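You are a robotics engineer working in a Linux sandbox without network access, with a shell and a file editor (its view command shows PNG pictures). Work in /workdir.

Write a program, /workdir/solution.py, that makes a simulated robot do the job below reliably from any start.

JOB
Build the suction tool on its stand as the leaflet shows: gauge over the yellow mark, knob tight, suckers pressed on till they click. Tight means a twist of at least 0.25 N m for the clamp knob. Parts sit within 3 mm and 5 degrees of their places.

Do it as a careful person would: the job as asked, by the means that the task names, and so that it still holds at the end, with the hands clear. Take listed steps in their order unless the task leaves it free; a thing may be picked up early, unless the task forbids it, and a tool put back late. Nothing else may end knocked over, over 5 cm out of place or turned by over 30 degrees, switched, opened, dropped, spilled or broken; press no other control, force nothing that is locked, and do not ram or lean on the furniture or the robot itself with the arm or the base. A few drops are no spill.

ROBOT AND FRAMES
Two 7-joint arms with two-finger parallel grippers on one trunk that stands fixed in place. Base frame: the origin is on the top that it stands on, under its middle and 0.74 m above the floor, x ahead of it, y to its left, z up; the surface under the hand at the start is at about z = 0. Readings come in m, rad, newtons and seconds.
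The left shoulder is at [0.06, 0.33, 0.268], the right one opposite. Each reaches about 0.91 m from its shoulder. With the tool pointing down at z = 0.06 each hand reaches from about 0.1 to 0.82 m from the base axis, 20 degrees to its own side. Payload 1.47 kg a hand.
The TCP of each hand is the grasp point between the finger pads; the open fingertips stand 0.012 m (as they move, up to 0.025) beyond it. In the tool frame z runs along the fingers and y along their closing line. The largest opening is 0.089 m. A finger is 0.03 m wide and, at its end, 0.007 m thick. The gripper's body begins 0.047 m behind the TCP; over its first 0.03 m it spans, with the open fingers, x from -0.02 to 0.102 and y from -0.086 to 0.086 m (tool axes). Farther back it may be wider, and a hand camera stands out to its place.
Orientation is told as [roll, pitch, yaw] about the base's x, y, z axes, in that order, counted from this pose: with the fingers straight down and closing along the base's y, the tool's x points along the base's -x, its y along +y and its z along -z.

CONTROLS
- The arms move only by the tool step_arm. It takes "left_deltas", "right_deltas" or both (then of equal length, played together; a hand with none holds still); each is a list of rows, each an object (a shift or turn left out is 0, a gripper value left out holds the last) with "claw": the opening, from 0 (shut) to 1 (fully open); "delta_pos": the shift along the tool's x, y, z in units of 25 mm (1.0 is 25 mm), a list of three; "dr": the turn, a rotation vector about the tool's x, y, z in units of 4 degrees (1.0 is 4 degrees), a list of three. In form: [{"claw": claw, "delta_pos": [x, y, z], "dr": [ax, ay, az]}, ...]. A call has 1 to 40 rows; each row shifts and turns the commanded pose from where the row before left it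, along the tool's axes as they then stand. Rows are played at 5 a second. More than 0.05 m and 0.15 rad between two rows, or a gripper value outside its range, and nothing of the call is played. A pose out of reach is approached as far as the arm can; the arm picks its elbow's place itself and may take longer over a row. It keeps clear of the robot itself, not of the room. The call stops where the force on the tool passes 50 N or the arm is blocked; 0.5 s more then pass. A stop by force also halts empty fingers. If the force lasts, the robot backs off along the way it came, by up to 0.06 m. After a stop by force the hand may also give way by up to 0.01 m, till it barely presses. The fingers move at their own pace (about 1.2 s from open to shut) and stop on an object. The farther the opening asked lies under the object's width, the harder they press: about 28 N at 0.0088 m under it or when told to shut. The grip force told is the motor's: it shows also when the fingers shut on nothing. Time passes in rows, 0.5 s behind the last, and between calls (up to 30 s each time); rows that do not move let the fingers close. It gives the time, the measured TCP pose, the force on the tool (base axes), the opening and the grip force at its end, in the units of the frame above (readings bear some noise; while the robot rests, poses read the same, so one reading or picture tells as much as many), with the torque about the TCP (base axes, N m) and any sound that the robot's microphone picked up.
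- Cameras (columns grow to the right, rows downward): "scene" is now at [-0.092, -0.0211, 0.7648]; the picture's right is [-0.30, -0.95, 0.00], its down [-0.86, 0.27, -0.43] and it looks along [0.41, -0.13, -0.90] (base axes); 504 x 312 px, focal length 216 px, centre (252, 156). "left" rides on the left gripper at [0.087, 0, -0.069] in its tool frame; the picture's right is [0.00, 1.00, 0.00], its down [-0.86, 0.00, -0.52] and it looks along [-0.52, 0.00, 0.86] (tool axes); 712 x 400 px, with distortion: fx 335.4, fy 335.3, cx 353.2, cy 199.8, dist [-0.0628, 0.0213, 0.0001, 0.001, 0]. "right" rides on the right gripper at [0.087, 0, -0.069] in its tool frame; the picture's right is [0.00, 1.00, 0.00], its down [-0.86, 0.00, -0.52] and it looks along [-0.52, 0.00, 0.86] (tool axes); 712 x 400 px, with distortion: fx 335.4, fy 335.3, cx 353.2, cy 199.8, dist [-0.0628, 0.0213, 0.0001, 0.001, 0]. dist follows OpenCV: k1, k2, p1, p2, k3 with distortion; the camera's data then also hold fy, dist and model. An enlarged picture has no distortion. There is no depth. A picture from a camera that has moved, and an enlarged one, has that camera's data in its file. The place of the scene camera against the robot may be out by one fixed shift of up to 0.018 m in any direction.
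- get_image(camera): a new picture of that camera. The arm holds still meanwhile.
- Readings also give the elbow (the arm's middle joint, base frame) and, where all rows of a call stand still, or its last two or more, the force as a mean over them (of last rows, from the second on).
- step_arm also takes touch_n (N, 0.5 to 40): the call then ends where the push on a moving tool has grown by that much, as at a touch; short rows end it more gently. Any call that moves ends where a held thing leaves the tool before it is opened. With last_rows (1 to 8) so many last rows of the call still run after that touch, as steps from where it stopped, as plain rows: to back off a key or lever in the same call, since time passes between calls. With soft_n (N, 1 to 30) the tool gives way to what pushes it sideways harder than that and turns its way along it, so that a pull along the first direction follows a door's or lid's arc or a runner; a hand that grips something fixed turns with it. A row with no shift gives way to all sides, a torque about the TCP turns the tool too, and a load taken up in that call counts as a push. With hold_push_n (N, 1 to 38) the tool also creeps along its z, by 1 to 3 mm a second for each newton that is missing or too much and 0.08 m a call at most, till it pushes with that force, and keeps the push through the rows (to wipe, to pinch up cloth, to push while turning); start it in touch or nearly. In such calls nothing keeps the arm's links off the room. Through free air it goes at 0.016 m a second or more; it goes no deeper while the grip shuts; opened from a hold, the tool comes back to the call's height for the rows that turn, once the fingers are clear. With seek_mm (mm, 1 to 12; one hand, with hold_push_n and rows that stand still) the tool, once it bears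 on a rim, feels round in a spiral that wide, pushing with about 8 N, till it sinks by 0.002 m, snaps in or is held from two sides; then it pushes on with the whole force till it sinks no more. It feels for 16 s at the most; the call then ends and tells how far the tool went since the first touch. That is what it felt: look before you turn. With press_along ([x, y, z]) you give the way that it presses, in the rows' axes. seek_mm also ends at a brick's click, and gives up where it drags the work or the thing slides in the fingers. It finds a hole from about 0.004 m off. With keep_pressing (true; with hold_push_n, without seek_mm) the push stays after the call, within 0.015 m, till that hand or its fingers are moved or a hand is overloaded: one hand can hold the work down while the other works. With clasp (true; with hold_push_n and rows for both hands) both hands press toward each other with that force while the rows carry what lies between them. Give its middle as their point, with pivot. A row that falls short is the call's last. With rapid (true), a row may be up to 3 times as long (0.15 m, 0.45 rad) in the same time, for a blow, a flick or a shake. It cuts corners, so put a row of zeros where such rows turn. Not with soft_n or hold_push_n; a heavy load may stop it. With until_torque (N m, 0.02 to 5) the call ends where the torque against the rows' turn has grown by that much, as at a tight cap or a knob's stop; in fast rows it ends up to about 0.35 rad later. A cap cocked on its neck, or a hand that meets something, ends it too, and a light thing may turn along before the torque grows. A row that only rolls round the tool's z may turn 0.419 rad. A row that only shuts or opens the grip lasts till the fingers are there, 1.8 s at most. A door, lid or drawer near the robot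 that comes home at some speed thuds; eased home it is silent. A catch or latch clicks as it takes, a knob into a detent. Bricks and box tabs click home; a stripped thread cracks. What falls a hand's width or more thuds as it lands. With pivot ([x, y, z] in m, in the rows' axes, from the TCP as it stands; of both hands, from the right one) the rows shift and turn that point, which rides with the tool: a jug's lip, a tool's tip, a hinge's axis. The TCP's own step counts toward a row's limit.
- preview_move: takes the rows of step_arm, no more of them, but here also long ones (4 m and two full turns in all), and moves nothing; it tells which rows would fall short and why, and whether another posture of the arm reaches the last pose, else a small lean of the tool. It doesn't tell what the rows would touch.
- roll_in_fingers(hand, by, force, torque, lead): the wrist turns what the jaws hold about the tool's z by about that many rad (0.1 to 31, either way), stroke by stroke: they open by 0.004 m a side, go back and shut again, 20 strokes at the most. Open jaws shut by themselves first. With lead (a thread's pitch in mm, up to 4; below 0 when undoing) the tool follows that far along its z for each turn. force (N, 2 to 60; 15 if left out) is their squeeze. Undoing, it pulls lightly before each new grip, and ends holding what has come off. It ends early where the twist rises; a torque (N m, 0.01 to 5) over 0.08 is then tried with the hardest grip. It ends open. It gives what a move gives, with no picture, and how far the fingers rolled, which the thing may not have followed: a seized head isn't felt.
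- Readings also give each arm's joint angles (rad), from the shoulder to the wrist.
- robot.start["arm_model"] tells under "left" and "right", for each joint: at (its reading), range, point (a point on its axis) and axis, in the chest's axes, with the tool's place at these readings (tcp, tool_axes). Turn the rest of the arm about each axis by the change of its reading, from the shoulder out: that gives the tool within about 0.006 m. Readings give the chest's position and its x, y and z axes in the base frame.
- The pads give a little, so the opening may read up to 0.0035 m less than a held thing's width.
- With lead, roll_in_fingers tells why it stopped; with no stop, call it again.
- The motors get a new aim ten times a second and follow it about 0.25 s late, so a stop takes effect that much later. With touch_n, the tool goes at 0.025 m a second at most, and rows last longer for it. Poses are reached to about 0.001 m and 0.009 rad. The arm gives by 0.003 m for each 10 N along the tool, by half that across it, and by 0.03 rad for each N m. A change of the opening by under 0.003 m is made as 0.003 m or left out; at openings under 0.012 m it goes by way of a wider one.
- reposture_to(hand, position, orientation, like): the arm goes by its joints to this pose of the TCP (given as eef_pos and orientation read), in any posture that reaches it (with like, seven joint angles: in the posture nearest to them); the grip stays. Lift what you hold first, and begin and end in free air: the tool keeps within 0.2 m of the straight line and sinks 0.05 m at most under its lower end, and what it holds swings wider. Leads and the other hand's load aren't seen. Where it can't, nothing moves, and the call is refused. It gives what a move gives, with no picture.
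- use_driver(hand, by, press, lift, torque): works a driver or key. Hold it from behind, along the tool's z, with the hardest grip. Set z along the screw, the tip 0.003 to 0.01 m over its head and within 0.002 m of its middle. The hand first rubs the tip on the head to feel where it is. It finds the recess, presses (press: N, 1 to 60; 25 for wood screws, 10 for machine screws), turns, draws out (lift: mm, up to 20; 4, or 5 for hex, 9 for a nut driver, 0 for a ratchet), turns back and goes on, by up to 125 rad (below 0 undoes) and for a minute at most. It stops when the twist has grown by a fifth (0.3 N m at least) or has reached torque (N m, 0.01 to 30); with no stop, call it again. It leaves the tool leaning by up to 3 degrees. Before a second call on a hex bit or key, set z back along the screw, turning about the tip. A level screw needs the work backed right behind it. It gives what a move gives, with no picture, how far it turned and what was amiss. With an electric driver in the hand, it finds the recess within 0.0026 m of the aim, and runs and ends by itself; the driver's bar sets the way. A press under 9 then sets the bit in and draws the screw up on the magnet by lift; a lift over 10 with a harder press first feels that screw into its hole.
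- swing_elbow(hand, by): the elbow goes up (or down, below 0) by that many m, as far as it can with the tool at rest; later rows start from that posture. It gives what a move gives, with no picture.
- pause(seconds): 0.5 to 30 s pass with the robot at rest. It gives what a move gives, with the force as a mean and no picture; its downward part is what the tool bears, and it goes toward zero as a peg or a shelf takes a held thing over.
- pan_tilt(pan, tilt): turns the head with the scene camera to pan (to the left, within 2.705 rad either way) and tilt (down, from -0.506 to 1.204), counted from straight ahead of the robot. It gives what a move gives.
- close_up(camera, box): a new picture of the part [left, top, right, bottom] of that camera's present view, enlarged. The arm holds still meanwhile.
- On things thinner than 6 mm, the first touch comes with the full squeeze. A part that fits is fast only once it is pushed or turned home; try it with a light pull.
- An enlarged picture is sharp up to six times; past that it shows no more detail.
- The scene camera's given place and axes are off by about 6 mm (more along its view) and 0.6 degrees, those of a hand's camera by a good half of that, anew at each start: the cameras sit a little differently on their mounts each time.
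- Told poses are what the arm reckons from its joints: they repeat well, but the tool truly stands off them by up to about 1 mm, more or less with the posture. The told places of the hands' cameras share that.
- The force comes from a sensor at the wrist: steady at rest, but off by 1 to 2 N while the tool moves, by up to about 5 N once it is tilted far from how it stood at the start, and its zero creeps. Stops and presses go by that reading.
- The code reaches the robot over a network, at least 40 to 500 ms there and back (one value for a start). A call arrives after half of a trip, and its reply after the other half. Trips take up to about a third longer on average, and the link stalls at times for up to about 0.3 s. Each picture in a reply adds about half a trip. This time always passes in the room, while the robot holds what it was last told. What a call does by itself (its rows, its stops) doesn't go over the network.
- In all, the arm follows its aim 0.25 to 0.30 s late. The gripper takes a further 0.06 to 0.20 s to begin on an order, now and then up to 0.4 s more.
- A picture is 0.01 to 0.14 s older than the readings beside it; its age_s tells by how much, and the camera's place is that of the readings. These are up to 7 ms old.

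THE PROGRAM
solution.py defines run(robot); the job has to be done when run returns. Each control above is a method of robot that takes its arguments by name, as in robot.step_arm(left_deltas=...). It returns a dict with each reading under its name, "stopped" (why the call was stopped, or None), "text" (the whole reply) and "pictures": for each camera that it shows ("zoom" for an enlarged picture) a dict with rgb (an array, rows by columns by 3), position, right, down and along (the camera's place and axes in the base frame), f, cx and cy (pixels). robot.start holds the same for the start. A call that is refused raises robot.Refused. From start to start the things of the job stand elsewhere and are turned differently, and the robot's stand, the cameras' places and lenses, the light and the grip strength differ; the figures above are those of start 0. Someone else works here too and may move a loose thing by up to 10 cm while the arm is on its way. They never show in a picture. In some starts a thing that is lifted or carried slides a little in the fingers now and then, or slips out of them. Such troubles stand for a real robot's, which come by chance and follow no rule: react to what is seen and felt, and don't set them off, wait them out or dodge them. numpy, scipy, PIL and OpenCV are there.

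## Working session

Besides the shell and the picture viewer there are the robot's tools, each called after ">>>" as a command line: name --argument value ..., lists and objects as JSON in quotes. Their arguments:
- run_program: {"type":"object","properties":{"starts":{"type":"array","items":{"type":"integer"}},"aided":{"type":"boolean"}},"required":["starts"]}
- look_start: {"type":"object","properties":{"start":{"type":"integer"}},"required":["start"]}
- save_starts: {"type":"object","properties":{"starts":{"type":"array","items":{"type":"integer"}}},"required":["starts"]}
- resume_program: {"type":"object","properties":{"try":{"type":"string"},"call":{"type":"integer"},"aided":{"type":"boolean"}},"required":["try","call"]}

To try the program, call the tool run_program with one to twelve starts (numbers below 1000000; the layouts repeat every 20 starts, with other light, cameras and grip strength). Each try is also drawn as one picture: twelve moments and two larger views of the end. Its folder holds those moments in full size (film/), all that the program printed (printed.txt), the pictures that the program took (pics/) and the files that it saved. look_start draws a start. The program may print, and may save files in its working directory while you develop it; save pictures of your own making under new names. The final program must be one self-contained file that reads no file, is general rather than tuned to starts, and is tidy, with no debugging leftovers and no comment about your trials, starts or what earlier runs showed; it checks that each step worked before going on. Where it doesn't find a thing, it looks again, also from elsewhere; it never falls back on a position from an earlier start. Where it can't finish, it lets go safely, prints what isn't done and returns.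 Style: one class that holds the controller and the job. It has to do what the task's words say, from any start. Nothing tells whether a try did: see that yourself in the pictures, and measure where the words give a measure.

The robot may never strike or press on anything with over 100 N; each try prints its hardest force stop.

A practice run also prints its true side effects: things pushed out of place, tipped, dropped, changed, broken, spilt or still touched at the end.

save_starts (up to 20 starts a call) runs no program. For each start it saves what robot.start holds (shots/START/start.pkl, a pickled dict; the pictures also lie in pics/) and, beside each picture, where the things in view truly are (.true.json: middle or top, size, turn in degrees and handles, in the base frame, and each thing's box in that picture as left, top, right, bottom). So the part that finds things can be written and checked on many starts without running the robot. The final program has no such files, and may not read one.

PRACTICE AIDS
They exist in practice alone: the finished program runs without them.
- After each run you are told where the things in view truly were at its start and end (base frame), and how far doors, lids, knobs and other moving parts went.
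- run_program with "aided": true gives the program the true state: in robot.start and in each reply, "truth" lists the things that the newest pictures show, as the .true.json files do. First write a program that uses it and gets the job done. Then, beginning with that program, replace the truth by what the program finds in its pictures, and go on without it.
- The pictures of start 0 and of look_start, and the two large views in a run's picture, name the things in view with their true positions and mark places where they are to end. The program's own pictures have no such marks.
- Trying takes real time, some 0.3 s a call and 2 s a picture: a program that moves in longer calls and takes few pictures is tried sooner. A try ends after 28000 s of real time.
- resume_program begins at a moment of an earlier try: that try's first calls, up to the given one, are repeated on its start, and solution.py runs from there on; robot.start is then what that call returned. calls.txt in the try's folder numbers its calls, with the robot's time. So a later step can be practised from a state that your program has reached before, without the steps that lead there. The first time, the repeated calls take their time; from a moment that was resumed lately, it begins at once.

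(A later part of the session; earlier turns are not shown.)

```bash
cd /workdir && sed -n 451,900p dev/p5_job.py
```

```text
        return sorted((at_height(middle, PARTS[kind]["seat"]) @ level(0, 0, 0, 2 * np.pi * k / turns)
                       for middle in middles for k in range(turns)), key=lambda seat: np.linalg.norm(seat - place))

    def open_space(self, point, enough):
        """How far it is from a spot on the bench to anything that stands by it or hangs over it."""
        column = [(*point[:2], z) for z in (0.005, 0.02, 0.08, 0.11)]
        return clearance(column, [*self.things(), (POSTS, np.eye(4))], enough)

    def free_spots(self, hand, kind, place, tilts=(0,)):
        """Poses on the bare bench, not far from its present one, from which a part is easy to take."""
        spots = []
        for x, y in itertools.product(np.arange(0, 0.29, 0.035), np.arange(-0.28, 0.29, 0.035)):
            spot = self.stand @ level(x, y, 0, 0)
            gap = self.open_space(spot[:3, 3], radius_of(kind) + 0.08) - radius_of(kind)
            strain = min(self.strain(fitter, spot @ DOWN, 0) for fitter in self.stand_for)
            if gap > 0.025 and strain < 1 and spot[0, 3] > 0.17 and np.hypot(*(spot - place)[:2, 3]) > 0.04:
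                way = np.hypot(x, y) + 3 * distance(spot, place)
                spots.append((2 * strain + self.strain(hand, spot @ DOWN, 0) + way + 0.1 / gap, spot))
        chosen = []
        for _, spot in sorted(spots, key=lambda spot: spot[0]):
            chosen += [spot] if all(distance(spot, other) > 0.06 for other in chosen) else []
        return [spot @ level(0, 0, 0, yaw) @ tipped(kind, tilt)
                for spot in chosen[:5] for yaw in np.arange(0, 360, 30) * DEG for tilt in tilts]

    def roomy(self, spots, side):
        """Those of the poses that leave a leaning hand room on this side of the part."""
        wrists = [pose(apply(spot, 0.18 * np.array(side)) + 0.15 * UP) @ DOWN for spot in spots]
        return [spot for spot, wrist in zip(spots, wrists)
                if clearance(wrist[None, :3, 3], [*self.things(), (POSTS, np.eye(4))], 0.2) > 0.12
                and min(self.strain(fitter, wrist, 0) for fitter in self.stand_for) < 0.3]

    def lying_spots(self, hand, kind, place):
        """Poses on its side from which a part is easy to right."""
        return self.roomy(self.free_spots(hand, kind, place, PARTS[kind]["halfway"]), (0, 0, 1))

    def turning_spots(self, hand, kind, place):
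        """Poses upside down from which a part is easy to lay on its side."""
        return self.roomy(self.free_spots(hand, kind, place, [180]), (-1, 0, 0))

    def repeats(self, hand, tool):
        """The cost of coming again with this hand, and more so in the same turn, to where it has been before."""
        return sum(1 + (np.linalg.norm(turn_between(tool, at)) < 0.4)
                   for tried, at in self.tried if hand == tried and distance(tool, at) < 0.025)

    def grips(self, hand, kind, place, leans):
        """The grips on a part that have room, as cost, tool pose and the part's pose in the tool's frame."""
        part = PARTS[kind]
        wide, narrow = (gripper_points(part["width"] + spread) for spread in (SPREAD, EASE))
        styles = [(wide, 0.0015), (narrow, 0.0015), (narrow, 0.012)][:2 + (len(leans) > 1)]
        tip = fingertip(part["width"])
        for spin, flip, lean in itertools.product(range(part["alike"]), range(1 + part["alike"] % 2), leans):
            spun = place @ level(0, 0, 0, 2 * np.pi * spin / part["alike"])
            grasp = (spun @ level(0, 0, part["tips"] + 0.008, part["yaw"] + np.pi * flip) @ DOWN
                     @ pose(turn=(0, lean, 0)) @ pose((0, 0, 0.008 - tip)))
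            if tilt_of(grasp @ DOWN) > STEEPEST or abs(grasp[2, 1]) > (0.14 if kind == "sucker" else 0.6):
                continue
            for awkward, (points, over) in enumerate(styles):
                for ground, least in [(np.eye(4), over)] + [(spun, 0.0015)] * bool(abs(lean) < STEEPEST):
                    under = least - apply(inverse(ground) @ grasp, [(x, 0, tip) for x in (-0.015, 0.015)])[:, 2].min()
                    grasp = moved(grasp, max(0, under) * ground[:3, 2])
                gap = self.room(hand, [backed(grasp, way) for way in (0, 0.02, 0.05)], points)
                if gap > 0.003 and (inverse(grasp) @ spun @ (0, 0, part["tips"] + 0.008, 1))[2] < tip + 0.005:
                    leaning = 2 * tilt_of(grasp @ DOWN) + 4 * min(abs(lean), 1) ** 2 * upset(place)
                    cost = self.strain(hand, grasp) + 0.03 / gap + leaning + self.repeats(hand, grasp) + 5 * awkward
                    yield cost, grasp, inverse(grasp) @ spun
                    break

    def ends(self, hand, kind, grasp, held, goals):
        """The goals at which the hand has room to let the part go, the handiest first."""
        easing, ends = gripper_points(PARTS[kind]["width"] + EASE), []
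        for goal in goals:
            tool = goal @ inverse(held)
            gap = tilt_of(tool @ DOWN) < STEEPEST and self.room(hand, [tool], easing[easing[:, 2] < 0])
            if gap > 0.003:
                swing = abs(self.bearing(hand, grasp)[2] - self.bearing(hand, tool)[2])
                ends.append((self.strain(hand, tool) + 0.02 / gap + 0.15 * swing + 3 * distance(grasp, tool), goal))
        return [goal for _, goal in sorted(ends, key=lambda end: end[0])]

    def way_with(self, hand, kind, start, joints, held, goal):
        """A clear way for the held part to just over its goal, or None. It stays low until it is near the stand."""
        hover = (at_height(goal, STUD_TOP + HOVER) if raised(goal) else moved(goal, 0.013 * UP)) @ inverse(held)
        load = np.vstack([gripper_points(PARTS[kind]["width"]), apply(held, SHAPES[kind]["point"][::12])])
        under = at_height(hover, start[2, 3])
        feet = [moved(under, (x, y, 0)) for x, y in itertools.product(np.arange(-0.21, 0.22, 0.03), repeat=2)]
        feet = (foot for foot in sorted(feet, key=lambda foot: distance(start, foot) + 2 * distance(foot, under))
                if raised(goal) and distance(start, foot) + 2 * distance(foot, under) < 2 * distance(start, under) - 0.01
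                and self.room(hand, glide(foot, at_height(foot, hover[2, 3])), load) > 0.015)
        lows = (self.route(hand, start, foot, joints, load, start[2, 3] + np.array([0, 0.027]), detours=False)
                for foot in itertools.islice(feet, 6))
        for before, joints in itertools.chain(filter(None, lows), [([start], joints)]):
            heights = max(before[-1][2, 3], hover[2, 3]) + np.array([0.001, 0.015, 0.03, 0.06, 0.12, 0.2])
            way = self.route(hand, before[-1], hover, joints, load, heights)
            if way:
                return before + way[0], way[1]
        return None

    def plan(self, kind, goals, leans, wanted=None):
        """Choose a part, a hand, a grip and goals with room and ways between them; or None.

        The chosen part is taken off the list of loose ones.
        """
        everything, choices = self.loose, []
        parts = [index for index, (other, place) in enumerate(everything)
                 if other == kind and (wanted is None or wanted(place))]
        for hand, index in itertools.product(self.stand_for, parts):
            self.loose, place = everything[:index] + everything[index + 1:], everything[index][1]
            places = goals(hand, kind, place)
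            if places:
                bias = self.strain(hand, pose(places[0][:3, 3]) @ DOWN, 0) - 2 / (1 + 20 * distance(place, self.stand))
                choices += [(cost + bias, hand, self.loose, grasp, held, places)
                            for cost, grasp, held in self.grips(hand, kind, place, leans)]
        for _, hand, self.loose, grasp, held, places in sorted(choices, key=lambda choice: choice[0])[:200]:
            ends = self.ends(hand, kind, grasp, held, places)
            way = ends and self.posture(hand, grasp) is not None and self.way_to(hand, backed(grasp, APPROACH), True)
            start = lifted(kind, grasp @ held, grasp)
            joints = self.track(hand, [*glide(way[0][-1], grasp), start], way[1]) if way else None
            for number, goal in enumerate(ends[:6] if joints is not None else []):
                if self.way_with(hand, kind, start, joints, held, goal):
                    return hand, grasp, held, ends[number:]
        self.loose = everything
        return None

    # ------------------------------------------------------------ pushing a part that can't be gripped

    def slides(self, kind, place, tight):
        """The ways in which a part may be pushed, as cost, fingertip's start, direction and length.

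        In a tight spot it may be pushed off its middle and higher up, and may brush past things.
        """
        body, things = apply(place, SHAPES[kind]["point"][::6]), [*self.things(), (POSTS, np.eye(4))]
        middle, foot = (body.min(axis=0) + body.max(axis=0)) / 2, max(0.0, body[:, 2].min())
        core = middle + (body - middle) * (0.4 if tight else 1) + 0.004 * UP
        heights = {foot + (0.014 if tight else 0.004), max(foot, PLATE) + 0.004}
        for heading, aside in itertools.product(np.arange(0, 360, 15) * DEG, (-0.01, 0, 0.01) if tight else (0,)):
            way = np.array([np.cos(heading), np.sin(heading), 0])
            gaps = [clearance(core + 0.01 * k * way, things) for k in range(9)]
            behind = middle * (1, 1, 0) + (((body - middle) @ way).min() - 0.011) * way + aside * np.cross(UP, way)
            topples = kind == "block" and abs(place[2, 1]) > 0.7 and abs(way @ place[:3, 2]) > 0.96
            for k in (2, 4) if tight else (4, 6, 8):
                if min(gaps[:k + 1]) > min(gaps[0], 0.002) - 0.002:
                    space = max(0.005, self.open_space(middle + 0.01 * k * way, 0.09))
                    for height in [foot + 0.04] if topples else heights:
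                        cost = 0.2 / space + 30 * height + 100 * abs(aside) - 10 * topples - 0.1 * k
                        yield cost, behind + height * UP, way, 0.01 * k

    def strokes(self, hand, slides):
        """Strokes of the shut fingertips along these ways, as cost and the tool's first and last pose."""
        tips = [(x, 0, fingertip(0.0)) for x in (-0.015, 0.015)]
        for (cost, start, way, length), side, lean in itertools.product(
                slides, np.arange(0, 360, 30) * DEG, np.array([0, 20, 35, 50, 60]) * DEG):
            first = level(0, 0, 0, np.arctan2(way[1], way[0]) + side) @ DOWN @ pose(turn=(0, lean, 0))
            ends = apply(first, tips)
            first = moved(first, start - (*ends.mean(axis=0)[:2], ends[:, 2].min()) - 0.008 * abs(np.cos(side)) * way)
            last = moved(first, length * way)
            yield cost + self.strain(hand, last) + lean + 2 * abs(np.sin(side)) + self.repeats(hand, first), first, last

    def plan_push(self, kind, tight):
        """Choose a hand and a stroke that bring a part into the open or topple it flat; or None."""
        everything, choices, points = self.loose, [], gripper_points(0.0)
        for hand, (index, (other, place)) in itertools.product(self.stand_for, enumerate(everything)):
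            self.loose = everything[:index] + everything[index + 1:]
            slides = self.slides(kind, place, tight) if other == kind else []
            choices += [(cost, hand, self.loose, place, first, last) for cost, first, last in self.strokes(hand, slides)]
        for _, hand, self.loose, place, first, last in sorted(choices, key=lambda choice: choice[0]):
            if self.room(hand, [first], points, 0.002) < 0.0015:
                continue
            coming, going = (glide(backed(end, APPROACH), end, 0.01) for end in (first, last))
            if (self.room(hand, coming + glide(first, last, 0.01) + going, points, 0.002) > (0.0015 if tight else 0.003)
                    and clearance(np.vstack([apply(at, points) for at in coming]), [(SHAPES[kind], place)]) > 0.002):
                way = self.posture(hand, first) is not None and self.way_to(hand, backed(first, APPROACH), True)
                if way and self.track(hand, coming + glide(first, last), way[1]) is not None:
                    return hand, first, last
        self.loose = everything
        return None

    def push(self, hand, first, last):
        self.tried.append((hand, first))
        self.park(hand)
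        self.travel(hand, backed(first, APPROACH))
        self.grip(hand, 0.0)
        if not self.feel(hand, first, 6, 0.004):
            self.feel(hand, last, 7, 0.004)
        self.move(hand, backed(self.tool(hand), APPROACH), 0.01)
        self.grip(hand, 0.0887)

    # ------------------------------------------------------------ picking a part up

    def sight(self, hand, kind, place, reach):
        """Measure a loose part that lies within reach mm of where it is expected."""
        model, middle = SHAPES[kind], apply(place, MIDDLE)
        view = self.look(hand, middle, np.linalg.norm(np.ptp(model["corners"], axis=0)[:2]) / 2 + reach * MM)
        even = abs(place[2, 2]) > np.cos(DEG) and abs(lowest(kind, place)) < MM
        turns = [0] if even and kind == "sucker" else np.arange(-0.5, 0.51, 0.25) * reach * DEG * (1 + upset(place))
        guesses = [pose(middle, turn * UP) @ pose(-middle) @ place for turn in turns]
        others, spin = [*self.things(), self.own_fingers(hand)], 8 * (len(turns) > 1)
        found, share = best_fit(view, model, guesses, reach, others, spread=(5, 5, 1, 0.3, 0.3, spin)) if even else (None, 0)
        if share < 0.6:
            tilted, better = best_fit(view, model, guesses, reach, others, spread=(5, 5, 4, 6, 6, spin))
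            if better > share + 0.1:
                found, share, even = tilted, better, False
        if share < 0.45:
            self.doubted.append(place)
            raise RuntimeError(f"the {kind} is not where it was seen")
        if even and kind == "block" and not self.overturned and self.tool(hand)[2, 3] > 0.09 and overturned(view, found):
            self.overturned = True
            raise RuntimeError("the block lies upside down")
        if even:
            return moved(place, (found - place)[:3, 3] * (1, 1, 0), turn_between(place, found) * UP)
        return found

    def pick(self, hand, kind, grasp, held):
        """Grip the part, following it by sight all the way down; gives its pose in the tool's frame."""
        self.tried.append((hand, grasp))
        self.park(hand)
        self.travel(hand, backed(grasp, APPROACH))
        wide = PARTS[kind]["width"] + SPREAD
        roomy = self.room(hand, [backed(grasp, way) for way in (0, 0.02, 0.05)], gripper_points(wide)) > 0.003
        self.grip(hand, wide if roomy else PARTS[kind]["width"] + EASE)
        place = self.sight(hand, kind, grasp @ held, 20)
        for _ in range(4):
            self.move(hand, backed(place @ inverse(held), 0.04))
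            place, before = self.sight(hand, kind, place, 12), place
            if distance(place, before) < 2 * MM:
                break
        grasp = place @ inverse(held)
        if self.room(hand, [grasp], gripper_points(self.opening(hand))) < 0.001:
            raise RuntimeError(f"the {kind} lies too close to something for this grip")
        self.settle(hand, backed(grasp, 0.033))
        if self.feel(hand, grasp, 6, 0.004):
            raise RuntimeError(f"the fingers met something on their way down to the {kind}")
        place = self.sight(hand, kind, place, 6)
        if distance(place @ inverse(held), self.tool(hand)) > 4 * MM:
            raise RuntimeError(f"the {kind} moved away from the fingers")
        self.grip(hand, PARTS[kind]["asked"])
        self.check_hold(hand)
        self.overturned = False
        return moved(held, ((inverse(self.tool(hand)) @ place - held)[:3, 3]) * (1, 0, 1))

    def lift(self, hand, kind, held):
        """Lift the gripped part; tells whether it came. One that is fast on the stand is left there."""
        grasp = self.tool(hand)
        goal = lifted(kind, grasp @ held, grasp)
        if not raised(grasp @ held):
            clear = moved(grasp, 0.008 * UP)
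            self.follow(hand, glide(grasp, clear, 0.004) + glide(clear, goal, 0.008))
        elif self.feel(hand, goal, 8):
            self.move(hand, grasp, 0.002)
            return False
        return True

    def carry(self, hand, kind, held, goals):
        """Carry the part to just over the first of the goals that it has a clear way to; gives that goal."""
        for goal in goals[:16]:
            way = self.way_with(hand, kind, self.tool(hand), self.joints(hand), held, goal)
            if way:
                self.follow(hand, way[0])
                return goal
        raise RuntimeError(f"there is no clear way for the {kind}")

    def set_down(self, hand, kind, held, spots):
        spot = self.carry(hand, kind, held, spots)
        self.feel(hand, moved(spot, -0.004 * UP) @ inverse(held), 3)
        self.grip(hand, PARTS[kind]["width"] + SPREAD)
        self.move(hand, backed(self.tool(hand), APPROACH), 0.01)
        self.loose.append((kind, spot))

    # ------------------------------------------------------------ fitting it

    def in_hand(self, hand, kind, held):
        """Measure how the part sits in the fingers; gives that and the part as it now looks."""
        self.check_hold(hand)
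        tool, others = self.tool(hand), [self.own_fingers(hand)]
        model = sucker(min(1.0, self.opening(hand) / 0.0295)) if kind == "sucker" else SHAPES[kind]
        place = tool @ held
        if kind == "sucker":
            place = tool @ moved(DOWN, held[:3, 3], np.cross(-UP, held[:3, 2]))
        view = self.look(hand, apply(place, (0, 0, 0.012)), {"sucker": 0.03, "frame": 0.1}.get(kind, 0.04))
        guesses = [moved(place, -drop * MM * UP, tool[:3, 1] * pitch * DEG + UP * yaw * DEG)
                   for drop in (0, 4, 8) for pitch in (0, -8, 8) for yaw in ((0, -17, 17) if kind == "knob" else (0,))]
        spread = (4, 1, 4, 1, 6, {"knob": 15, "sucker": 0}.get(kind, 1.5))
        results = [fit(view, model, guess, spread, others, 1.5, tool[:3, :3])
                   for guess in (place, search(view, model, guesses, 6, others))]
        place, share = max(results, key=lambda result: result[1])
        if share < 0.3:
            raise RuntimeError(f"the {kind} doesn't sit properly in the fingers")
        return inverse(tool) @ place, (model, place)

    def line_up(self, hand, kind, held, seat):
        """Measure the held part and what it goes on from the same spot; gives its hold and its seat."""
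        held, part = self.in_hand(hand, kind, held)
        model, base = (SHAPES["frame"], dict(self.fitted)["frame"]) if kind == "sucker" else (STAND, self.stand_for[hand])
        others = [thing for thing in self.things() if thing[0] is not model] + [part, self.own_fingers(hand)]
        view = self.look(hand, seat[:3, 3] - 0.02 * UP, 0.06 if kind == "sucker" else 0.1)
        found, share = fit(view, model, base, (0.7, 0.7, 0.7, 0.1, 0.1, 0.3), others, 1.0)
        point = apply(found @ inverse(base), seat[:3, 3]) if share > 0.4 else seat[:3, 3]
        return held, level(*point, yaw_of(part[1] if kind in ("knob", "sucker") else seat))

    def insert(self, hand, kind, held, seat):
        """Lower the part over the stud or nipple until it bears; gives its hold and its seat."""
        slack = {"knob": 0.0105, "sucker": 0.004}.get(kind, 0.002)
        for _ in range(4):
            self.move(hand, at_height(seat, STUD_TOP + HOVER) @ inverse(held), 0.005)
            held, aim = self.line_up(hand, kind, held, seat)
            self.settle(hand, at_height(aim, STUD_TOP + 0.003) @ inverse(held))
            goal = moved(aim, -0.003 * UP) @ inverse(held)
            for feeling_round in (False, True, True):
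                if feeling_round:
                    self.step(hand, [{}] * 5, hold_push_n=9, seek_mm=3, press_along=(-self.tool(hand)[2, :3]).tolist())
                self.feel(hand, moved(goal, (self.tool(hand) - goal)[:3, 3] * (1, 1, 0) * feeling_round), 5)
                if (self.tool(hand) @ held - aim)[2, 3] < slack:
                    return held, aim
            self.move(hand, at_height(self.tool(hand) @ held, STUD_TOP + HOVER) @ inverse(held), 0.005)
        raise RuntimeError(f"the {kind} would not go on")

    def release(self, hand, kind):
        self.grip(hand, PARTS[kind]["width"] + EASE)
        self.move(hand, at_height(self.tool(hand), CLEAR), 0.01)

    def tighten(self, hand, seat):
        """Run the knob down the stud until the twist is reached."""
        self.grip(hand, 0.050)
        self.settle(hand, level(*seat[:2, 3], self.tool(hand)[2, 3], yaw_of(self.tool(hand) @ DOWN)) @ DOWN)
        for _ in range(6):
            stopped = self.call("roll_in_fingers", hand=hand, by=31, force=15, torque=TIGHT, lead=PITCH)["stopped"]
            if stopped and "torque asked" in stopped:
                return
        raise RuntimeError("the knob did not come tight")

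    def clicked(self):
        """Whether the last thing heard of the sucker was its snapping on, and not its popping off."""
        sounds = re.findall("snap|click|pop", " ".join(self.sounds))
        return bool(sounds) and sounds[-1] != "pop"

    def press_home(self, hand, seat):
        """Press on the sucker's cup with the shut fingertips, harder each time; tells whether it clicked."""
        top = level(*seat[:2, 3], seat[2, 3] + 0.029 + fingertip(0.0), yaw_of(self.tool(hand) @ DOWN)) @ DOWN
        for force in (24, 33, 40, 40):
            if self.clicked():
                break
            self.grip(hand, 0.0)
            self.settle(hand, moved(top, 0.005 * UP))
            self.feel(hand, moved(top, -0.018 * UP), force, 0.001)
            self.move(hand, at_height(top, CLEAR), 0.005)
        return self.clicked()

    def inspect(self, hand, kind, seat):
        """Measure the part that was let go on its seat, from other sides if need be; gives its pose."""
        self.grip(hand, 0.0887)
        point, radius = apply(seat, MIDDLE), {"frame": 0.09, "block": 0.05}.get(kind, 0.035)
        turns = np.arange(0, 51, 5) if kind == "knob" else [0]
        guesses = [moved(seat, rise * MM * UP, turn * DEG * UP) for turn in turns for rise in (0, 4, 8)]
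        for view in itertools.chain([self.look(hand, point, radius)], self.circle(hand, point, radius)):
            place, share = best_fit(view, SHAPES[kind], guesses, 2, [*self.things(), self.own_fingers(hand)],
                                    spread=(1, 1, 3, 1, 1, 0 if kind == "sucker" else 4))
            if share > 0.4 and distance(place, seat) < 2.5 * MM and tilt_of(place) < 4 * DEG:
                return level(*place[:2, 3], seat[2, 3], yaw_of(place))
        raise RuntimeError(f"the {kind} is not on its seat")

    # ------------------------------------------------------------ the job, step by step

    def next_move(self, kind):
        """Plan to right a part that has fallen over; else to fit one; else to move one to where there is room."""
        return (self.plan(kind, self.free_spots, LEANS, upset) or self.plan(kind, self.seats, [0])
                or self.plan(kind, self.lying_spots, LEANS, upset) or self.plan(kind, self.free_spots, LEANS)
                or self.plan(kind, self.turning_spots, LEANS, upset))

    def make_room(self, kind):
        """With no grip to be had: push a part if a second look bore its pose out, else have that look."""
        places = [place for other, place in self.loose if other == kind]
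        confirmed = any(distance(place, at) < 0.04 for place in places for at in self.doubted)
        stroke = confirmed and (self.plan_push(kind, tight=False) or self.plan_push(kind, tight=True))
        self.doubted += places
        self.loose = [part for part in self.loose if part[0] != kind]
        if stroke:
            self.push(*stroke)
        else:
            self.park_both()
            raise RuntimeError(f"no hand can get at the {kind} as it seems to lie")

    def work_on(self, kind):
        """Make one move towards fitting a part of this kind; tells whether one is on now."""
        self.search_for(kind)
        plan = self.next_move(kind)
        if plan is None:
            self.make_room(kind)
            return False
        hand, grasp, held, goals = plan
        held = self.pick(hand, kind, grasp, held)
        self.sounds.clear()
        fast = not self.lift(hand, kind, held)
        if fast:
            place = self.tool(hand) @ held
            seat = self.seats(hand, kind, place)[0]
            if kind in ("block", "frame") or np.hypot(*(seat - place)[:2, 3]) > 0.005:
                raise RuntimeError(f"the {kind} is caught on the stand")
        elif not raised(goals[0]):
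            self.set_down(hand, kind, held, goals)
            return False
        else:
            try:
                held, seat = self.insert(hand, kind, held, self.carry(hand, kind, held, goals))
            except RuntimeError:
                if self.holds(hand):
                    spots = self.free_spots(hand, kind, self.tool(hand) @ held)
                    self.set_down(hand, kind, held, self.ends(hand, kind, self.tool(hand), held, spots))
                raise
        if kind == "knob":
            self.tighten(hand, seat)
        self.release(hand, kind)
        if kind == "sucker" and not self.press_home(hand, seat) and not fast:
            raise RuntimeError("a sucker did not click")
        self.fitted.append((kind, self.inspect(hand, kind, seat)))
        return True

    def fit_part(self, kind):
        self.tried, self.doubted = [], []
        self.park_both()
        for _ in range(ATTEMPTS):
            try:
                if self.work_on(kind):
                    return
            except RuntimeError as setback:
                print(f"Setback: {setback}.")
                self.let_go()
        raise RuntimeError(f"the {kind} could not be fitted")

    def let_go(self):
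        """Lower what a hand still holds onto whatever is under it, open, and draw back far enough to see it."""
        for hand in set(HANDS) - self.parked:
            if self.holds(hand):
                self.step(hand, [{"delta_pos": (-0.2 * self.tool(hand)[2, :3]).tolist()}] * 40, touch_n=3)
            self.grip(hand, self.opening(hand) + 0.015)
            back = backed(self.tool(hand), 0.05)
            self.play(hand, glide(self.tool(hand), back, 0.01) + glide(back, at_height(back, max(back[2, 3], CLEAR))))
            self.grip(hand, 0.0887)

    def build(self):
        try:
            self.find_workplace()
            for kind in STEPS:
                self.fit_part(kind)
            print("The suction tool is built.")
        except (RuntimeError, LookupError) as failure:
            print(f"Giving up: {failure}. Not fitted: {', '.join(STEPS[len(self.fitted):])}.")
            self.let_go()
        self.park_both()


def run(robot):
    Builder(robot).build()
```

```bash
cd /workdir && cat dev/p6_dev.py dev/p7_drop.py dev/st.py dev/lg.py dev/pic.py dev/L.py dev/tplan.py dev/tsurvey.py dev/tover.py; cat /tmp/o3.py; ls -la runs/028_start12 runs/028_start1 runs/029_start15
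```

```text
# ======== dev wrapper
import time as _time, pickle as _pk, traceback as _tb
_LOG=open('log.txt','w'); _REC=[]
def _log(*a): print(*a,file=_LOG,flush=True)
def _show(T): return '['+' '.join(f'{x:.1f}' for x in np.r_[T[:3,3]*1000,Rotation.from_matrix(T[:3,:3]).as_euler('xyz',degrees=True)])+']'
def _fmt(x):
    if isinstance(x,np.ndarray) and x.shape==(4,4): return _show(x)
    if isinstance(x,np.ndarray): return str(np.round(x,3).tolist()) if x.size<9 else '..'
    if isinstance(x,(tuple,list)): return '('+','.join(_fmt(y) for y in x[:(1 if isinstance(x,list) else 8)])+')'
    if isinstance(x,dict): return '{}'
    if isinstance(x,float): return f'{x:.4g}'
    return str(x)
_NAMES={id(v):k for k,v in {**SHAPES,'stand':STAND,'leaflet':LEAFLET}.items()}
_fit=fit; _cur={}
def fit(view,model,guess,spread,others=(),*a,**k):
    r=_fit(view,model,guess,spread,others,*a,**k)
    if _cur.get('cam')!='scene' and _cur.get('in')!='note_parts':
        _log(f"      fit {_NAMES.get(id(model),'squashed')} pic{_cur.get('n')} {_show(r[0])} d={np.round((r[0]-guess)[:3,3]*1000,1).tolist()} share {r[1]:.2f}")
        _REC.append(dict(n=_cur.get('n'),where=_cur.get('in'),name=_NAMES.get(id(model),'squashed'),guess=guess,place=r[0],share=r[1],camera=view['camera'],spread=spread,
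            others=[(_NAMES.get(id(m)),p) for m,p in others],width=_cur['b'].opening(_cur['cam']),tool=_cur['b'].tool(_cur['cam']),truth=_cur.get('truth')))
    return r
class Dev(Builder):
    n=0
    def call(self,control,**k):
        _cur['b']=self; self.n+=1
        try: r=super().call(control,**k)
        except RuntimeError as e: _log('   REFUSED',e); raise
        if control=='close_up':
            _cur.update(cam=k['camera'],n=self.n,truth=r.get('truth')); self.truth=r.get('truth')
            if k['camera']=='scene': self.truths.update({(t_['name'],*t_['centre']):t_ for t_ in self.truth or []})
            return r
        if control=='pan_tilt': self.truths={}
        h=k.get('hand') or next((x for x in HANDS if x+'_deltas' in k),None)
        if h:
            ex=[l[:160] for l in r['text'].split('\n') if not l.startswith(('left','right','chest','head','time','stopped','truth'))]
            op={a:b for a,b in k.items() if not a.endswith('deltas') and a not in('position','orientation','like','hand')}
            _log(f"   #{self.n} {control[:4]} {h[0]} t={r.get('time')} n={len(k.get(h+'_deltas',[]))} {op or ''} {_show(self.tool(h)@DOWN)} F={r[h+'_force']} T={r[h+'_wrist_torque']} w={r[h+'_width']}/{r[h+'_grasp_force']} q3,7={r[h+'_joint angles'][2]},{r[h+'_joint angles'][6]}",(r['stopped'] or '')[:90],*ex)
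        return r
def _wrap(name):
    f=getattr(Builder,name)
    def g(self,*a,**k):
        old=_cur.get('in'); _cur['in']=name; t=_time.process_time()
        if name in ('work_on','pick','insert','tighten','press_home','calibrate','let_go','set_down','push','lift','carry'): _log('>>',name,_fmt(a[:2]))
        try: r=f(self,*a,**k)
        except RuntimeError as e: _log('!!',name,e); raise
        finally: _cur['in']=old
        extra=''
        if name in('in_hand','sight','inspect') and getattr(self,'truth',None):
            pl=r[1][1] if name=='in_hand' else r
            c=apply(pl,{'block':(-.003,0,.012),'frame':(0,0,.012),'knob':(0,0,.0105),'sucker':(0,0,.0145)}[a[1]])
            ts=[t_ for t_ in self.truth if a[1] in t_['name']]
            if ts:
                t_=min(ts,key=lambda t_:np.linalg.norm(c-t_['centre'])); extra=f"ERR {np.round((c-t_['centre'])*1000,1).tolist()} tilt {np.degrees(tilt_of(pl)):.1f} true tilt {t_['tilt']}"
        if name=='note_parts': extra=f'pic{self.n} {a[1]} '+' '.join(f"{k_[:2]}({p[0,3]*1000:.0f},{p[1,3]*1000:.0f},{np.degrees(tilt_of(p)):.0f})" for k_,p in self.loose)+''.join(f" ODD {t_['name'][-6:]}{t_['centre']} tilt {t_['tilt']}" for t_ in (getattr(self,'truths',None) or {}).values() if 'leaf' not in t_['name'] and t_['tilt']>4)
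        if name=='calibrate': extra=_fmt((self.corrections[a[0]],self.stand_for.get(a[0])))
        _log('<<',name,_fmt(r) if r is not None else '',extra,f'cpu {_time.process_time()-t:.1f}')
        return r
    setattr(Dev,name,g)
for _n in ('work_on','carry','lift','push','plan_push','pick','insert','tighten','press_home','calibrate','let_go','next_move','in_hand','sight','inspect','line_up','note_parts','set_down')+tuple(globals().get('_EXTRA',())):
    if hasattr(Builder,_n): _wrap(_n)
def run(robot):
    try: Dev(robot).build()
    except Exception: _log(_tb.format_exc()); raise
    finally: _pk.dump(_REC,open('rec.pkl','wb')); _LOG.close()

# ======== dev: let each part fall once on its way over the stand
_carry=Dev.carry
def _dropping(self,hand,kind,held,goals):
    goal=goals[0]
    st=self.__dict__.setdefault('_dropped',set())
    rng=self.__dict__.setdefault('_rng',np.random.default_rng(int(abs(self.stand[0,3])*1e7)))
    n=len(self.fitted)
    if raised(goal) and n not in st and n in _DROP_AT:
        st.add(n)
        way=self.way_with(hand,kind,self.tool(hand),self.joints(hand),held,goal)
        far=rng.uniform(0.02,0.10)
        k=next(i for i,p in enumerate(way[0]) if np.hypot(*(p@held-self.stand)[:2,3])<far or i==len(way[0])-1)
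        self.follow(hand,way[0][:k+1]); _log('DROP',kind,_show(inverse(self.stand)@self.tool(hand)@held))
        self.grip(hand,self.opening(hand)+.02); self.step(hand,[{}]*5)
        t=self.call('close_up',camera='scene',box=[88,56,416,254]).get('truth') or []
        for t_ in t:
            if kind in t_['name'] and all(np.hypot(*(np.array(t_['centre'])-p[:3,3])[:2])>.008 for k_,p in self.fitted+self.loose if k_==kind):
                _log('DROPPED at',np.round(apply(inverse(self.stand),t_['centre'])*1000).tolist(),t_['centre'],'tilt',t_['tilt'])
        raise RuntimeError('dev drop')
    return _carry(self,hand,kind,held,goals)
Dev.carry=_dropping
_DROP_AT=range(7)
import sys,re,glob
# compact per-part summary of the runs given by prefix
for d in sorted(sum((glob.glob(f'/workdir/runs/{p}*') for p in sys.argv[1:]),[]),key=lambda s:[int(x) for x in re.findall(r'\d+',s)]):
    try: L=open(d+'/log.txt').read().split('\n')
    except: continue
    out=[]; ph=''
    for l in L:
        l=re.sub(r", 'press_along': \[.*?\]",'',l)
        m=re.match(r'>> (\w+) \((.*)',l)
        if m:
            ph=m[1]
            if ph=='pick': a=m[2].split(','); out.append(f'\n  {a[0][0]}-{a[1][:2]}')
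            continue
        if l.startswith('!! work_on'): out.append('!!'+l[11:60])
        if l.startswith('<< push'): out.append('\n  PUSH')
        if l.startswith('DROPPED'): out.append('{'+l[11:].split(']')[0][1:]+' t'+l.split()[-1]+'}')
        if l.startswith('<< set_down'): out.append('DOWN')
        if 'Traceback' in l: out.append('CRASH')
        if l.startswith('<< in_hand'): out.append('|')
        m=re.match(r'\s+#(\d+) (\w+) .*? \[(\S+) (\S+) (\S+) .*F=\[.*?, .*?, (.*?)\].* w=(\S+)',l)
        if m:
            if 'heard' in l: out.append('<'+l.split('heard: ')[1][:12].strip()+'>')
            if ph=='pick' and 'sucker' and float(m[7].split('/')[1])>2 and out and '-su' in ''.join(out).split('\n')[-1]: out.append(m[7][2:])
            if ph in('insert','press_home') and ('touch_n' in l or 'seek' in l): out.append(('S' if 'seek' in l else 'P' if ph=='press_home' else 't')+f"{float(m[5]):.0f}"+('' if 'stopped' in l or 'seek' in l else '~'))
            if m[2]=='roll': out.append('R'+re.search(r'rolled: (\d+)',l)[1]+('!' if 'torque asked' in l else ''))
    print(d.split('/')[-1],' '.join(out))
import sys,re
# usage: lg.py rundir from_pattern nlines [all]
L=open(f'/workdir/runs/{sys.argv[1]}/log.txt').read().split('\n')
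pat=sys.argv[2]; occ=1
if '@' in pat: pat,occ=pat.split('@'); occ=int(occ)
i=[k for k,l in enumerate(L) if re.search(pat,l)][occ-1]; n=int(sys.argv[3]); full=len(sys.argv)>4
if n<0: L=L[max(0,i+n):i+1]
else: L=L[i:i+n]
for l in L:
    l=re.sub(r", 'press_along': \[.*?\]",'',l)
    if not full and l.startswith('   #') and not re.search('stopped|heard|roll|twist|touch|hold_push',l): continue
    l=re.sub(r' q3,7=\S+| cpu \S+| t=\S+','',l); l=l.replace('the force on the tool changed by as much as was asked; the','TOUCH').replace('stopped in ','').replace(' (right hand):','').replace(' (left hand):','')
    if 'roll' not in l: l=re.sub(r' T=\[.*?\]','',l)
    l=re.sub(r'<< (in_hand|line_up) \(.*\) ',r'<< \1 ',l).replace(', ',',')
    print(l.strip()[:330])
import glob,json,numpy as np
from PIL import Image
def calls(run): return [l.split()[-1] for l in open(f'/workdir/runs/{run}/calls.txt') if l[:1].isdigit()]
def pic(run,n):
    k=sum(c in('close_up','get_image') for c in calls(run)[:n])
    f=sorted(glob.glob(f'/workdir/runs/{run}/pics/*zoom*.png'),key=lambda f:int(f.split('/')[-1].split('_')[0]))[k-1]
    d={a:(np.array(b) if isinstance(b,list) else b) for a,b in json.load(open(f[:-4]+'.json')).items()}; d['rgb']=np.array(Image.open(f).convert('RGB')); return d
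import pickle,types,glob,time
from PIL import Image
for f in ('p1_geo','p2_models','p3_fit','p4_find'): exec(open(f'/workdir/dev/{f}.py').read())
def NS(d): return types.SimpleNamespace(**d)
def overlay(pic,view,items,scale=2,others=()):
    im=cv2.resize(pic['rgb'],None,fx=scale,fy=scale,interpolation=cv2.INTER_CUBIC)
    for m,pl in items:
        e=visible_edges(view,m,pl,[o for o in list(items)+list(others) if o[0] is not m])
        px=(project(view,apply(pl,e['point']))+.5)*scale-.5
        for p,o in zip(px,e['outline']):
            cv2.circle(im,(int(p[0]*16),int(p[1]*16)),16,(0,255,0) if o else (255,0,255),-1,cv2.LINE_AA,4)
    return im
def mont(ims,cols,out='/workdir/dev/t.png'):
    h=max(i.shape[0] for i in ims); w=max(i.shape[1] for i in ims)
    W=np.zeros((h*((len(ims)+cols-1)//cols),w*cols,3),np.uint8)
    for k,i in enumerate(ims): W[k//cols*h:k//cols*h+i.shape[0],k%cols*w:k%cols*w+i.shape[1]]=i
    Image.fromarray(W).save(out)
def P(f): return pickle.load(open('/workdir/'+f,'rb'))
def show(T): return np.round(np.r_[T[:3,3]*1000,Rotation.from_matrix(T[:3,:3]).as_euler('xyz',degrees=True)],2)
np.set_printoptions(suppress=True,linewidth=160)
exec(open('/workdir/dev/L.py').read()); exec(open('/workdir/dev/p5_job.py').read())
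import sys
lay=P('dev/layouts.pkl')
def setup(i):
    r=types.SimpleNamespace(start=P(f'shots/{i}/start.pkl')); b=Builder(r); L=lay[i]; sh=pose((*-L['shift'],0))
    b.stand=sh@L['S']; b.leaflet=sh@L['L']; b.loose=[(k,sh@p) for k,p in L['parts']]; b.stand_for={h:b.stand for h in HANDS}; b.parked=set(HANDS)
    return b
def play(b,n=12):
    out=[]
    for _ in range(n):
        if len(b.fitted)==7: break
        kind=STEPS[len(b.fitted)]
        pl=b.next_move(kind)
        if pl is None:
            p=[p for k,p in b.loose if k==kind]; t=time.time(); st=b.plan_push(kind,False) or (out.append("tight") or b.plan_push(kind,True))
            if st is None: out.append(f'FAIL {time.time()-t:.0f}s'); break
            h,f,l=st; out.append(f'PUSH {h[0]} lean{np.degrees(tilt_of(f@DOWN)):.0f} {((l-f)[:2,3]*1000).round()} z{f[2,3]*1000:.0f} {time.time()-t:.0f}s')
            q=moved(p[0],(l-f)[:3,3]*.85); b.loose.append((kind,moved(q,-lowest(kind,q)*UP))); continue
        h,g,held,goal=pl; goal=goal[0]
        s=lifted(kind,g@held,g); w=b.way_with(h,kind,s,b.posture(h,s),held,goal)
        if w:
            pts=np.array([g[:3,3]]+[p[:3,3] for p in w[0]]); z=np.array([0]+[lowest(kind,p@held) for p in w[0]]); ls=lengths_along(pts)
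            prof=f'L{ls[-1]*100:.0f} low{ls[np.argmax(z>.045)]*100:.0f} z{z.max()*100:.0f}'
        else: prof='?'
        if raised(goal): out.append(f'{kind[0]}{h[0]} {prof}'); b.fitted.append((kind,goal))
        else: out.append(f'MOVE {h[0]} lean{np.degrees(tilt_of(g@DOWN)):.0f}>{np.degrees(tilt_of(goal@inverse(held)@DOWN)):.0f} {prof}'); b.loose.append((kind,goal))
    return out
if __name__=='__main__' and 'tplan' in sys.argv[0]:
  for i in [int(a) for a in sys.argv[1:]] or range(20):
    t=time.time(); print(i,'|'.join(play(setup(i))),round(time.time()-t),flush=True)
exec(open('/workdir/dev/L.py').read())
import sys,json; sys.path.insert(0,'dev')
from sv import load
_bf=best_fit; log=[]
def best_fit(view,model,*a,**k):
    r=_bf(view,model,*a,**k); log.append(({id(v):k for k,v in {**SHAPES,'stand':STAND,'leaf':LEAFLET}.items()}[id(model)][:2],round(float(r[1]),2))); return r
res={}
for i in range(20):
    s=load(i); t0=time.time(); log.clear(); pic=stitched(s['tiles']); v=make_view(pic,np.eye(4))
    S=find_stand(v); L=find_leaflet(v); parts=[x[1:] for x in find_parts(v,[(STAND,S),(LEAFLET,L)] if L is not None else [(STAND,S)],["block","frame","knob"]+["sucker"]*4)]
    err=[]
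    for t in s['truth']:
        n=t['name'].split()[-1]
        if n=='leaflet': continue
        c=[(np.linalg.norm(p[:2,3]-t['centre'][:2]),p) for k,p in parts if k==n]
        if not c or min(c,key=lambda x:x[0])[0]>.03: print('MISSING',n,t['centre']); continue
        p=min(c,key=lambda x:x[0])[1]; err.append(p[:2,3]-t['centre'][:2])
        if n in('block','frame') and abs(wrap(yaw_of(p)-(t['yaw']-90)*DEG,2*np.pi if n=='block' else np.pi))>3*DEG: print('YAW',n,show(p),t['yaw'])
    res[i]=dict(S=S,L=L,parts=parts,shift=np.mean(err,0))
    print(i,len(parts),max(tilt_of(p) for k,p in parts).round(1),round(time.time()-t0,1),' '.join(f'{a}{b*100:.0f}' for a,b in log[2:]))

exec(open('/workdir/dev/L.py').read()); exec(open('/workdir/dev/pic.py').read())
import sys,os
out=[]
for d in sorted(glob.glob('/workdir/runs/02[4-9]*')+glob.glob('/workdir/runs/03*')):
    run=os.path.basename(d)
    try: R=P(f'runs/{run}/rec.pkl')
    except Exception: continue
    for r in R:
        if r['name']!='block' or r['where']!='sight' or r['share']<.45 or not r['truth']: continue
        t=[t for t in r['truth'] if 'block' in t['name']]
        if not t or 5<t[0]['tilt']<175 or abs(r['place'][2,2])<.99: continue
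        p=pic(run,r['n']); v=make_view(p,np.eye(4)); v['camera']=r['camera']
        pl=r['place'] if r['place'][2,2]>0 else r['place']@OVERTURNED
        out.append(dict(run=run,n=r['n'],rgb=p['rgb'],view=v,place=pl,over=t[0]['tilt']>90,z=r['tool'][2,3],lean=np.degrees(tilt_of(r['tool']@DOWN))))
pickle.dump(out,open('/tmp/over.pkl','wb')); print(len(out),sum(o['over'] for o in out))
exec(open('/workdir/dev/L.py').read())
O=pickle.load(open('/tmp/over.pkl','rb'))
def sample(view,pts): return cv2.remap(view['layers'][...,0],project(view,pts).reshape(len(pts),-1,2).astype(np.float32),None,cv2.INTER_LINEAR).reshape(pts.shape[:-1])
def metric(view,block,a=.75,b=1.75,q=35,sh=.6):
    best=0
    for dx,dy in itertools.product(np.arange(-sh,sh+.01,.3),repeat=2):
        V=[]
        for w in (-2,a,b,b+1):
            pts=np.array([[ring(r+w+k,23.7,dx,y+dy,48) for r,y in((3.45,-18),(4.65,0),(3.45,18))] for k in(-.15,0,.15)])*MM
            V.append(sample(view,apply(block,pts)).mean(0).reshape(3,8,6).mean(-1))
        hole,rim,face,far=V
        s=(np.abs(rim-face)-np.abs(face-far))/(np.maximum(face,rim)+2)
        v=np.percentile(s,q)
        if dx==dy==-sh or v>best: best=v
    return best
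for kw in (dict(),dict(q=50),dict(q=50,sh=0),dict(q=50,sh=.3),dict(a=.85,b=1.65,q=50,sh=.3)):
  print(kw)
  for lo,hi in((.09,1),(.045,.09),(0,.045)):
    A=sorted(round(metric(o['view'],o['place'],**kw),2) for o in O if o['over'] and lo<o['z']<hi); B=sorted(round(metric(o['view'],o['place'],**kw),2) for o in O if not o['over'] and lo<o['z']<hi)
    print('  ',lo,np.array(A),len(B),np.array(B[-5:]))
runs/028_start1:
total 1872
drwxr-xr-x  2 agent agent    4096 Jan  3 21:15 .
drwxr-xr-x 78 agent agent    4096 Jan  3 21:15 ..
-rw-r--r--  1 agent agent   14023 Jan  1  1970 calls.txt
-rw-r--r--  1 agent agent 1483270 Jan  1  1970 film.png
-rw-r--r--  1 agent agent   95876 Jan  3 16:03 log.txt
-rw-r--r--  1 agent agent     349 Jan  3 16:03 printed.txt
-rw-r--r--  1 agent agent  212230 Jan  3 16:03 rec.pkl
-rw-r--r--  1 agent agent   88820 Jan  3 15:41 solution.py

runs/028_start12:
total 1568
drwxr-xr-x  2 agent agent    4096 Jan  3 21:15 .
drwxr-xr-x 78 agent agent    4096 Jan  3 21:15 ..
-rw-r--r--  1 agent agent    4379 Jan  1  1970 calls.txt
-rw-r--r--  1 agent agent 1402284 Jan  1  1970 film.png
-rw-r--r--  1 agent agent   26799 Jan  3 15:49 log.txt
-rw-r--r--  1 agent agent     132 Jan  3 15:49 printed.txt
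-rw-r--r--  1 agent agent   61141 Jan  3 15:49 rec.pkl
-rw-r--r--  1 agent agent   88820 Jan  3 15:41 solution.py

runs/029_start15:
total 1096
drwxr-xr-x  2 agent agent    4096 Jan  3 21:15 .
drwxr-xr-x 78 agent agent    4096 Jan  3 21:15 ..
-rw-r--r--  1 agent agent     431 Jan  1  1970 calls.txt
-rw-r--r--  1 agent agent 1001218 Jan  1  1970 film.png
-rw-r--r--  1 agent agent   16878 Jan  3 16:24 out.txt
-rw-r--r--  1 agent agent       0 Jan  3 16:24 printed.txt
-rw-r--r--  1 agent agent   84000 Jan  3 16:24 solution.py
```

```bash
cd /workdir && tail -32 runs/029_start15/solution.py; head -c 3500 runs/029_start15/out.txt; ls -la /tmp/over.pkl pics; cat dev/sv.py
```

```text
            self.grip(hand, self.opening(hand) + 0.015)
            back = backed(self.tool(hand), 0.05)
            self.play(hand, glide(self.tool(hand), back, 0.01) + glide(back, at_height(back, max(back[2, 3], CLEAR))))
            self.grip(hand, 0.0887)

    def build(self):
        try:
            self.find_workplace()
            for kind in STEPS:
                self.fit_part(kind)
            print("The suction tool is built.")
        except (RuntimeError, LookupError) as failure:
            print(f"Giving up: {failure}. Not fitted: {', '.join(STEPS[len(self.fitted):])}.")
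            self.let_go()
        self.park_both()


def run(robot):
    Builder(robot).build()

def run(robot):
    b=Builder(robot); b.park_both()
    def T(x,y,z,r,p,w): return pose(np.array([x,y,z])/1000,Rotation.from_euler('xyz',[r,p,w],degrees=True).as_rotvec())
    f=open('out.txt','w')
    for h,g in [('right',T(159.3,-295.8,29.3,180,41.5,-23.2)),('right',backed(T(159.3,-295.8,29.3,180,41.5,-23.2),.05)),('left',backed(T(116.1,-158.5,26,180,-13.8,-39.9),.09)),('right',backed(T(428.0,-257.4,27.7,-180,-56.3,35.6),.09)),('right',T(400,-250,30,180,0,0)),('right',T(400,-250,30,180,0,150)),('left',T(400,-50,30,180,0,-100))]:
        for via in (0,1):
            ps=[b.tool(h)]+([b.staging(h,g),at_height(g,.3)] if via else [])+[g]
            st=[inverse(a)@c for a,c in zip(ps,ps[1:])]
            rows=[{"delta_pos": (s[:3,3]/0.025).tolist(),"dr": (turn_between(np.eye(4),s)/(4*DEG)).tolist()} for s in st]
            try:
                r=robot.preview_move(**{h+'_deltas':rows}); print(h,via,{k:v for k,v in r.items() if k not in('text',)},'|',r['text'],file=f)
            except robot.Refused as e: print('REF',e,file=f)
right 0 {'stopped': None, 'right hand would fall short': "row 1 (row 1: the arm would meet the robot's body; short by 0.072 m and 0.14 rad; no clear posture reaches the last pose from here)", 'truth': [{'name': 'ejector block', 'centre': [0.189, -0.038, 0.012], 'size': [0.056, 0.072, 0.024], 'yaw': 171.0, 'tilt': 0, 'foot_top_z': [0.0, 0.024]}, {'name': 'suction frame', 'centre': [0.181, 0.15, 0.012], 'size': [0.14, 0.092, 0.024], 'yaw': 170.0, 'tilt': 0, 'foot_top_z': [0.0, 0.024]}, {'name': 'clamp knob', 'centre': [0.109, -0.237, 0.011], 'size': [0.04, 0.04, 0.021], 'yaw': 111.0, 'tilt': 0, 'foot_top_z': [0.0, 0.021]}, {'name': 'bellows sucker', 'centre':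 [0.367, -0.071, 0.015], 'size': [0.03, 0.03, 0.029], 'yaw': 58.0, 'tilt': 0, 'foot_top_z': [0.0, 0.029]}, {'name': 'bellows sucker', 'centre': [0.141, -0.157, 0.015], 'size': [0.03, 0.03, 0.029], 'yaw': -90.0, 'tilt': 0, 'foot_top_z': [0.0, 0.029]}, {'name': 'bellows sucker', 'centre': [0.275, -0.257, 0.015], 'size': [0.03, 0.03, 0.029], 'yaw': 24.0, 'tilt': 0, 'foot_top_z': [0.0, 0.029]}, {'name': 'bellows sucker', 'centre': [0.381, -0.288, 0.015], 'size': [0.03, 0.03, 0.029], 'yaw': 101.0, 'tilt': 0, 'foot_top_z': [0.0, 0.029]}], 'pictures': {}} | right hand would fall short: row 1 (row 1: the arm would meet the robot's body; short by 0.072 m and 0.14 rad; no clear posture reaches the last pose from here)
right 1 {'stopped': None, 'right hand would fall short': "row 3 (row 3: the arm would meet the robot's body; short by 0.258 m and 0.0 rad; no clear posture reaches the last pose from here)", 'truth': [{'name': 'ejector block', 'centre': [0.189, -0.038, 0.012], 'size': [0.056, 0.072, 0.024], 'yaw': 171.0, 'tilt': 0, 'foot_top_z': [0.0, 0.024]}, {'name': 'suction frame', 'centre': [0.181, 0.15, 0.012], 'size': [0.14, 0.092, 0.024], 'yaw': 170.0, 'tilt': 0, 'foot_top_z': [0.0, 0.024]}, {'name': 'clamp knob', 'centre': [0.109, -0.237, 0.011], 'size': [0.04, 0.04, 0.021], 'yaw': 111.0, 'tilt': 0, 'foot_top_z': [0.0, 0.021]}, {'name': 'bellows sucker', 'centre': [0.367, -0.071, 0.015], 'size': [0.03, 0.03, 0.029], 'yaw': 58.0, 'tilt': 0, 'foot_top_z': [0.0, 0.029]}, {'name': 'bellows sucker', 'centre': [0.141, -0.157, 0.015], 'size': [0.03, 0.03, 0.029], 'yaw': -90.0, 'tilt': 0, 'foot_top_z': [0.0, 0.029]}, {'name': 'bellows sucker', 'centre': [0.275, -0.257, 0.015], 'size': [0.03, 0.03, 0.029], 'yaw': 24.0, 'tilt': 0, 'foot_top_z': [0.0, 0.029]}, {'name': 'bellows sucker',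 'centre': [0.381, -0.288, 0.015], 'size': [0.03, 0.03, 0.029], 'yaw': 101.0, 'tilt': 0, 'foot_top_z': [0.0, 0.029]}], 'pictures': {}} | right hand would fall short: row 3 (row 3: the arm would meet the robot's body; short by 0.258 m and 0.0 rad; no clear posture reaches the last pose from here)
right 0 {'stopped': None, 'every row is in reach': '', 'truth': [{'name': 'ejector block', 'centre': [0.189, -0.038, 0.012], 'size': [0.056, 0.072, 0.024], 'yaw': 171.0, 'tilt': 0, 'foot_top_z': [0.0, 0.024]}, {'name': 'suction frame', 'centre': [0.181, 0.15, 0.012], 'size': [0.14, 0.092, 0.024], 'yaw': 170.0, 'tilt': 0, 'foot_top_z': [0.0, 0.024]}, {'name': 'clamp knob', 'centre': [0.109, -0.237, 0.011], 'size': [0.04, 0.04, 0.021], 'yaw': 111.0, 'tilt': 0, 'foot_top_z': [0.0, 0.021]}, {'name': 'bellows sucker', 'centre': [0.367, -0.071, 0.015], 'size': [0.03, 0.03, 0.029], 'yaw': 58.0, 'tilt': 0, 'foot_top_z': [0.0, 0.029]}, {'name': 'bellows sucker', 'centre': [0.141, -0.157, 0.015], 'size': [0.03, 0.03, 0.029], 'yaw': -90.pics:
total 8
drwxr-xr-x 2 agent agent 4096 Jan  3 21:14 .
drwxr-xr-x 8 agent agent 4096 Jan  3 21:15 ..
import pickle,glob,numpy as np,cv2
def load(i):
    f=glob.glob(f'/workdir/runs/01[567]_start{i}/survey.pkl')[0]
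    return pickle.load(open(f,'rb'))
def stitch(s):
    t=s['tiles']; 
    im=np.zeros((594,984,3),np.uint8)
    for k,(y0,x0) in enumerate([(56,88),(56,248),(150,88),(150,248)]):
        im[(y0-56)*3:(y0-56)*3+312,(x0-88)*3:(x0-88)*3+504]=t[k]['rgb']
    p=dict(t[0]); p['rgb']=im
    return pls: cannot access '/tmp/over.pkl': No such file or directory
```

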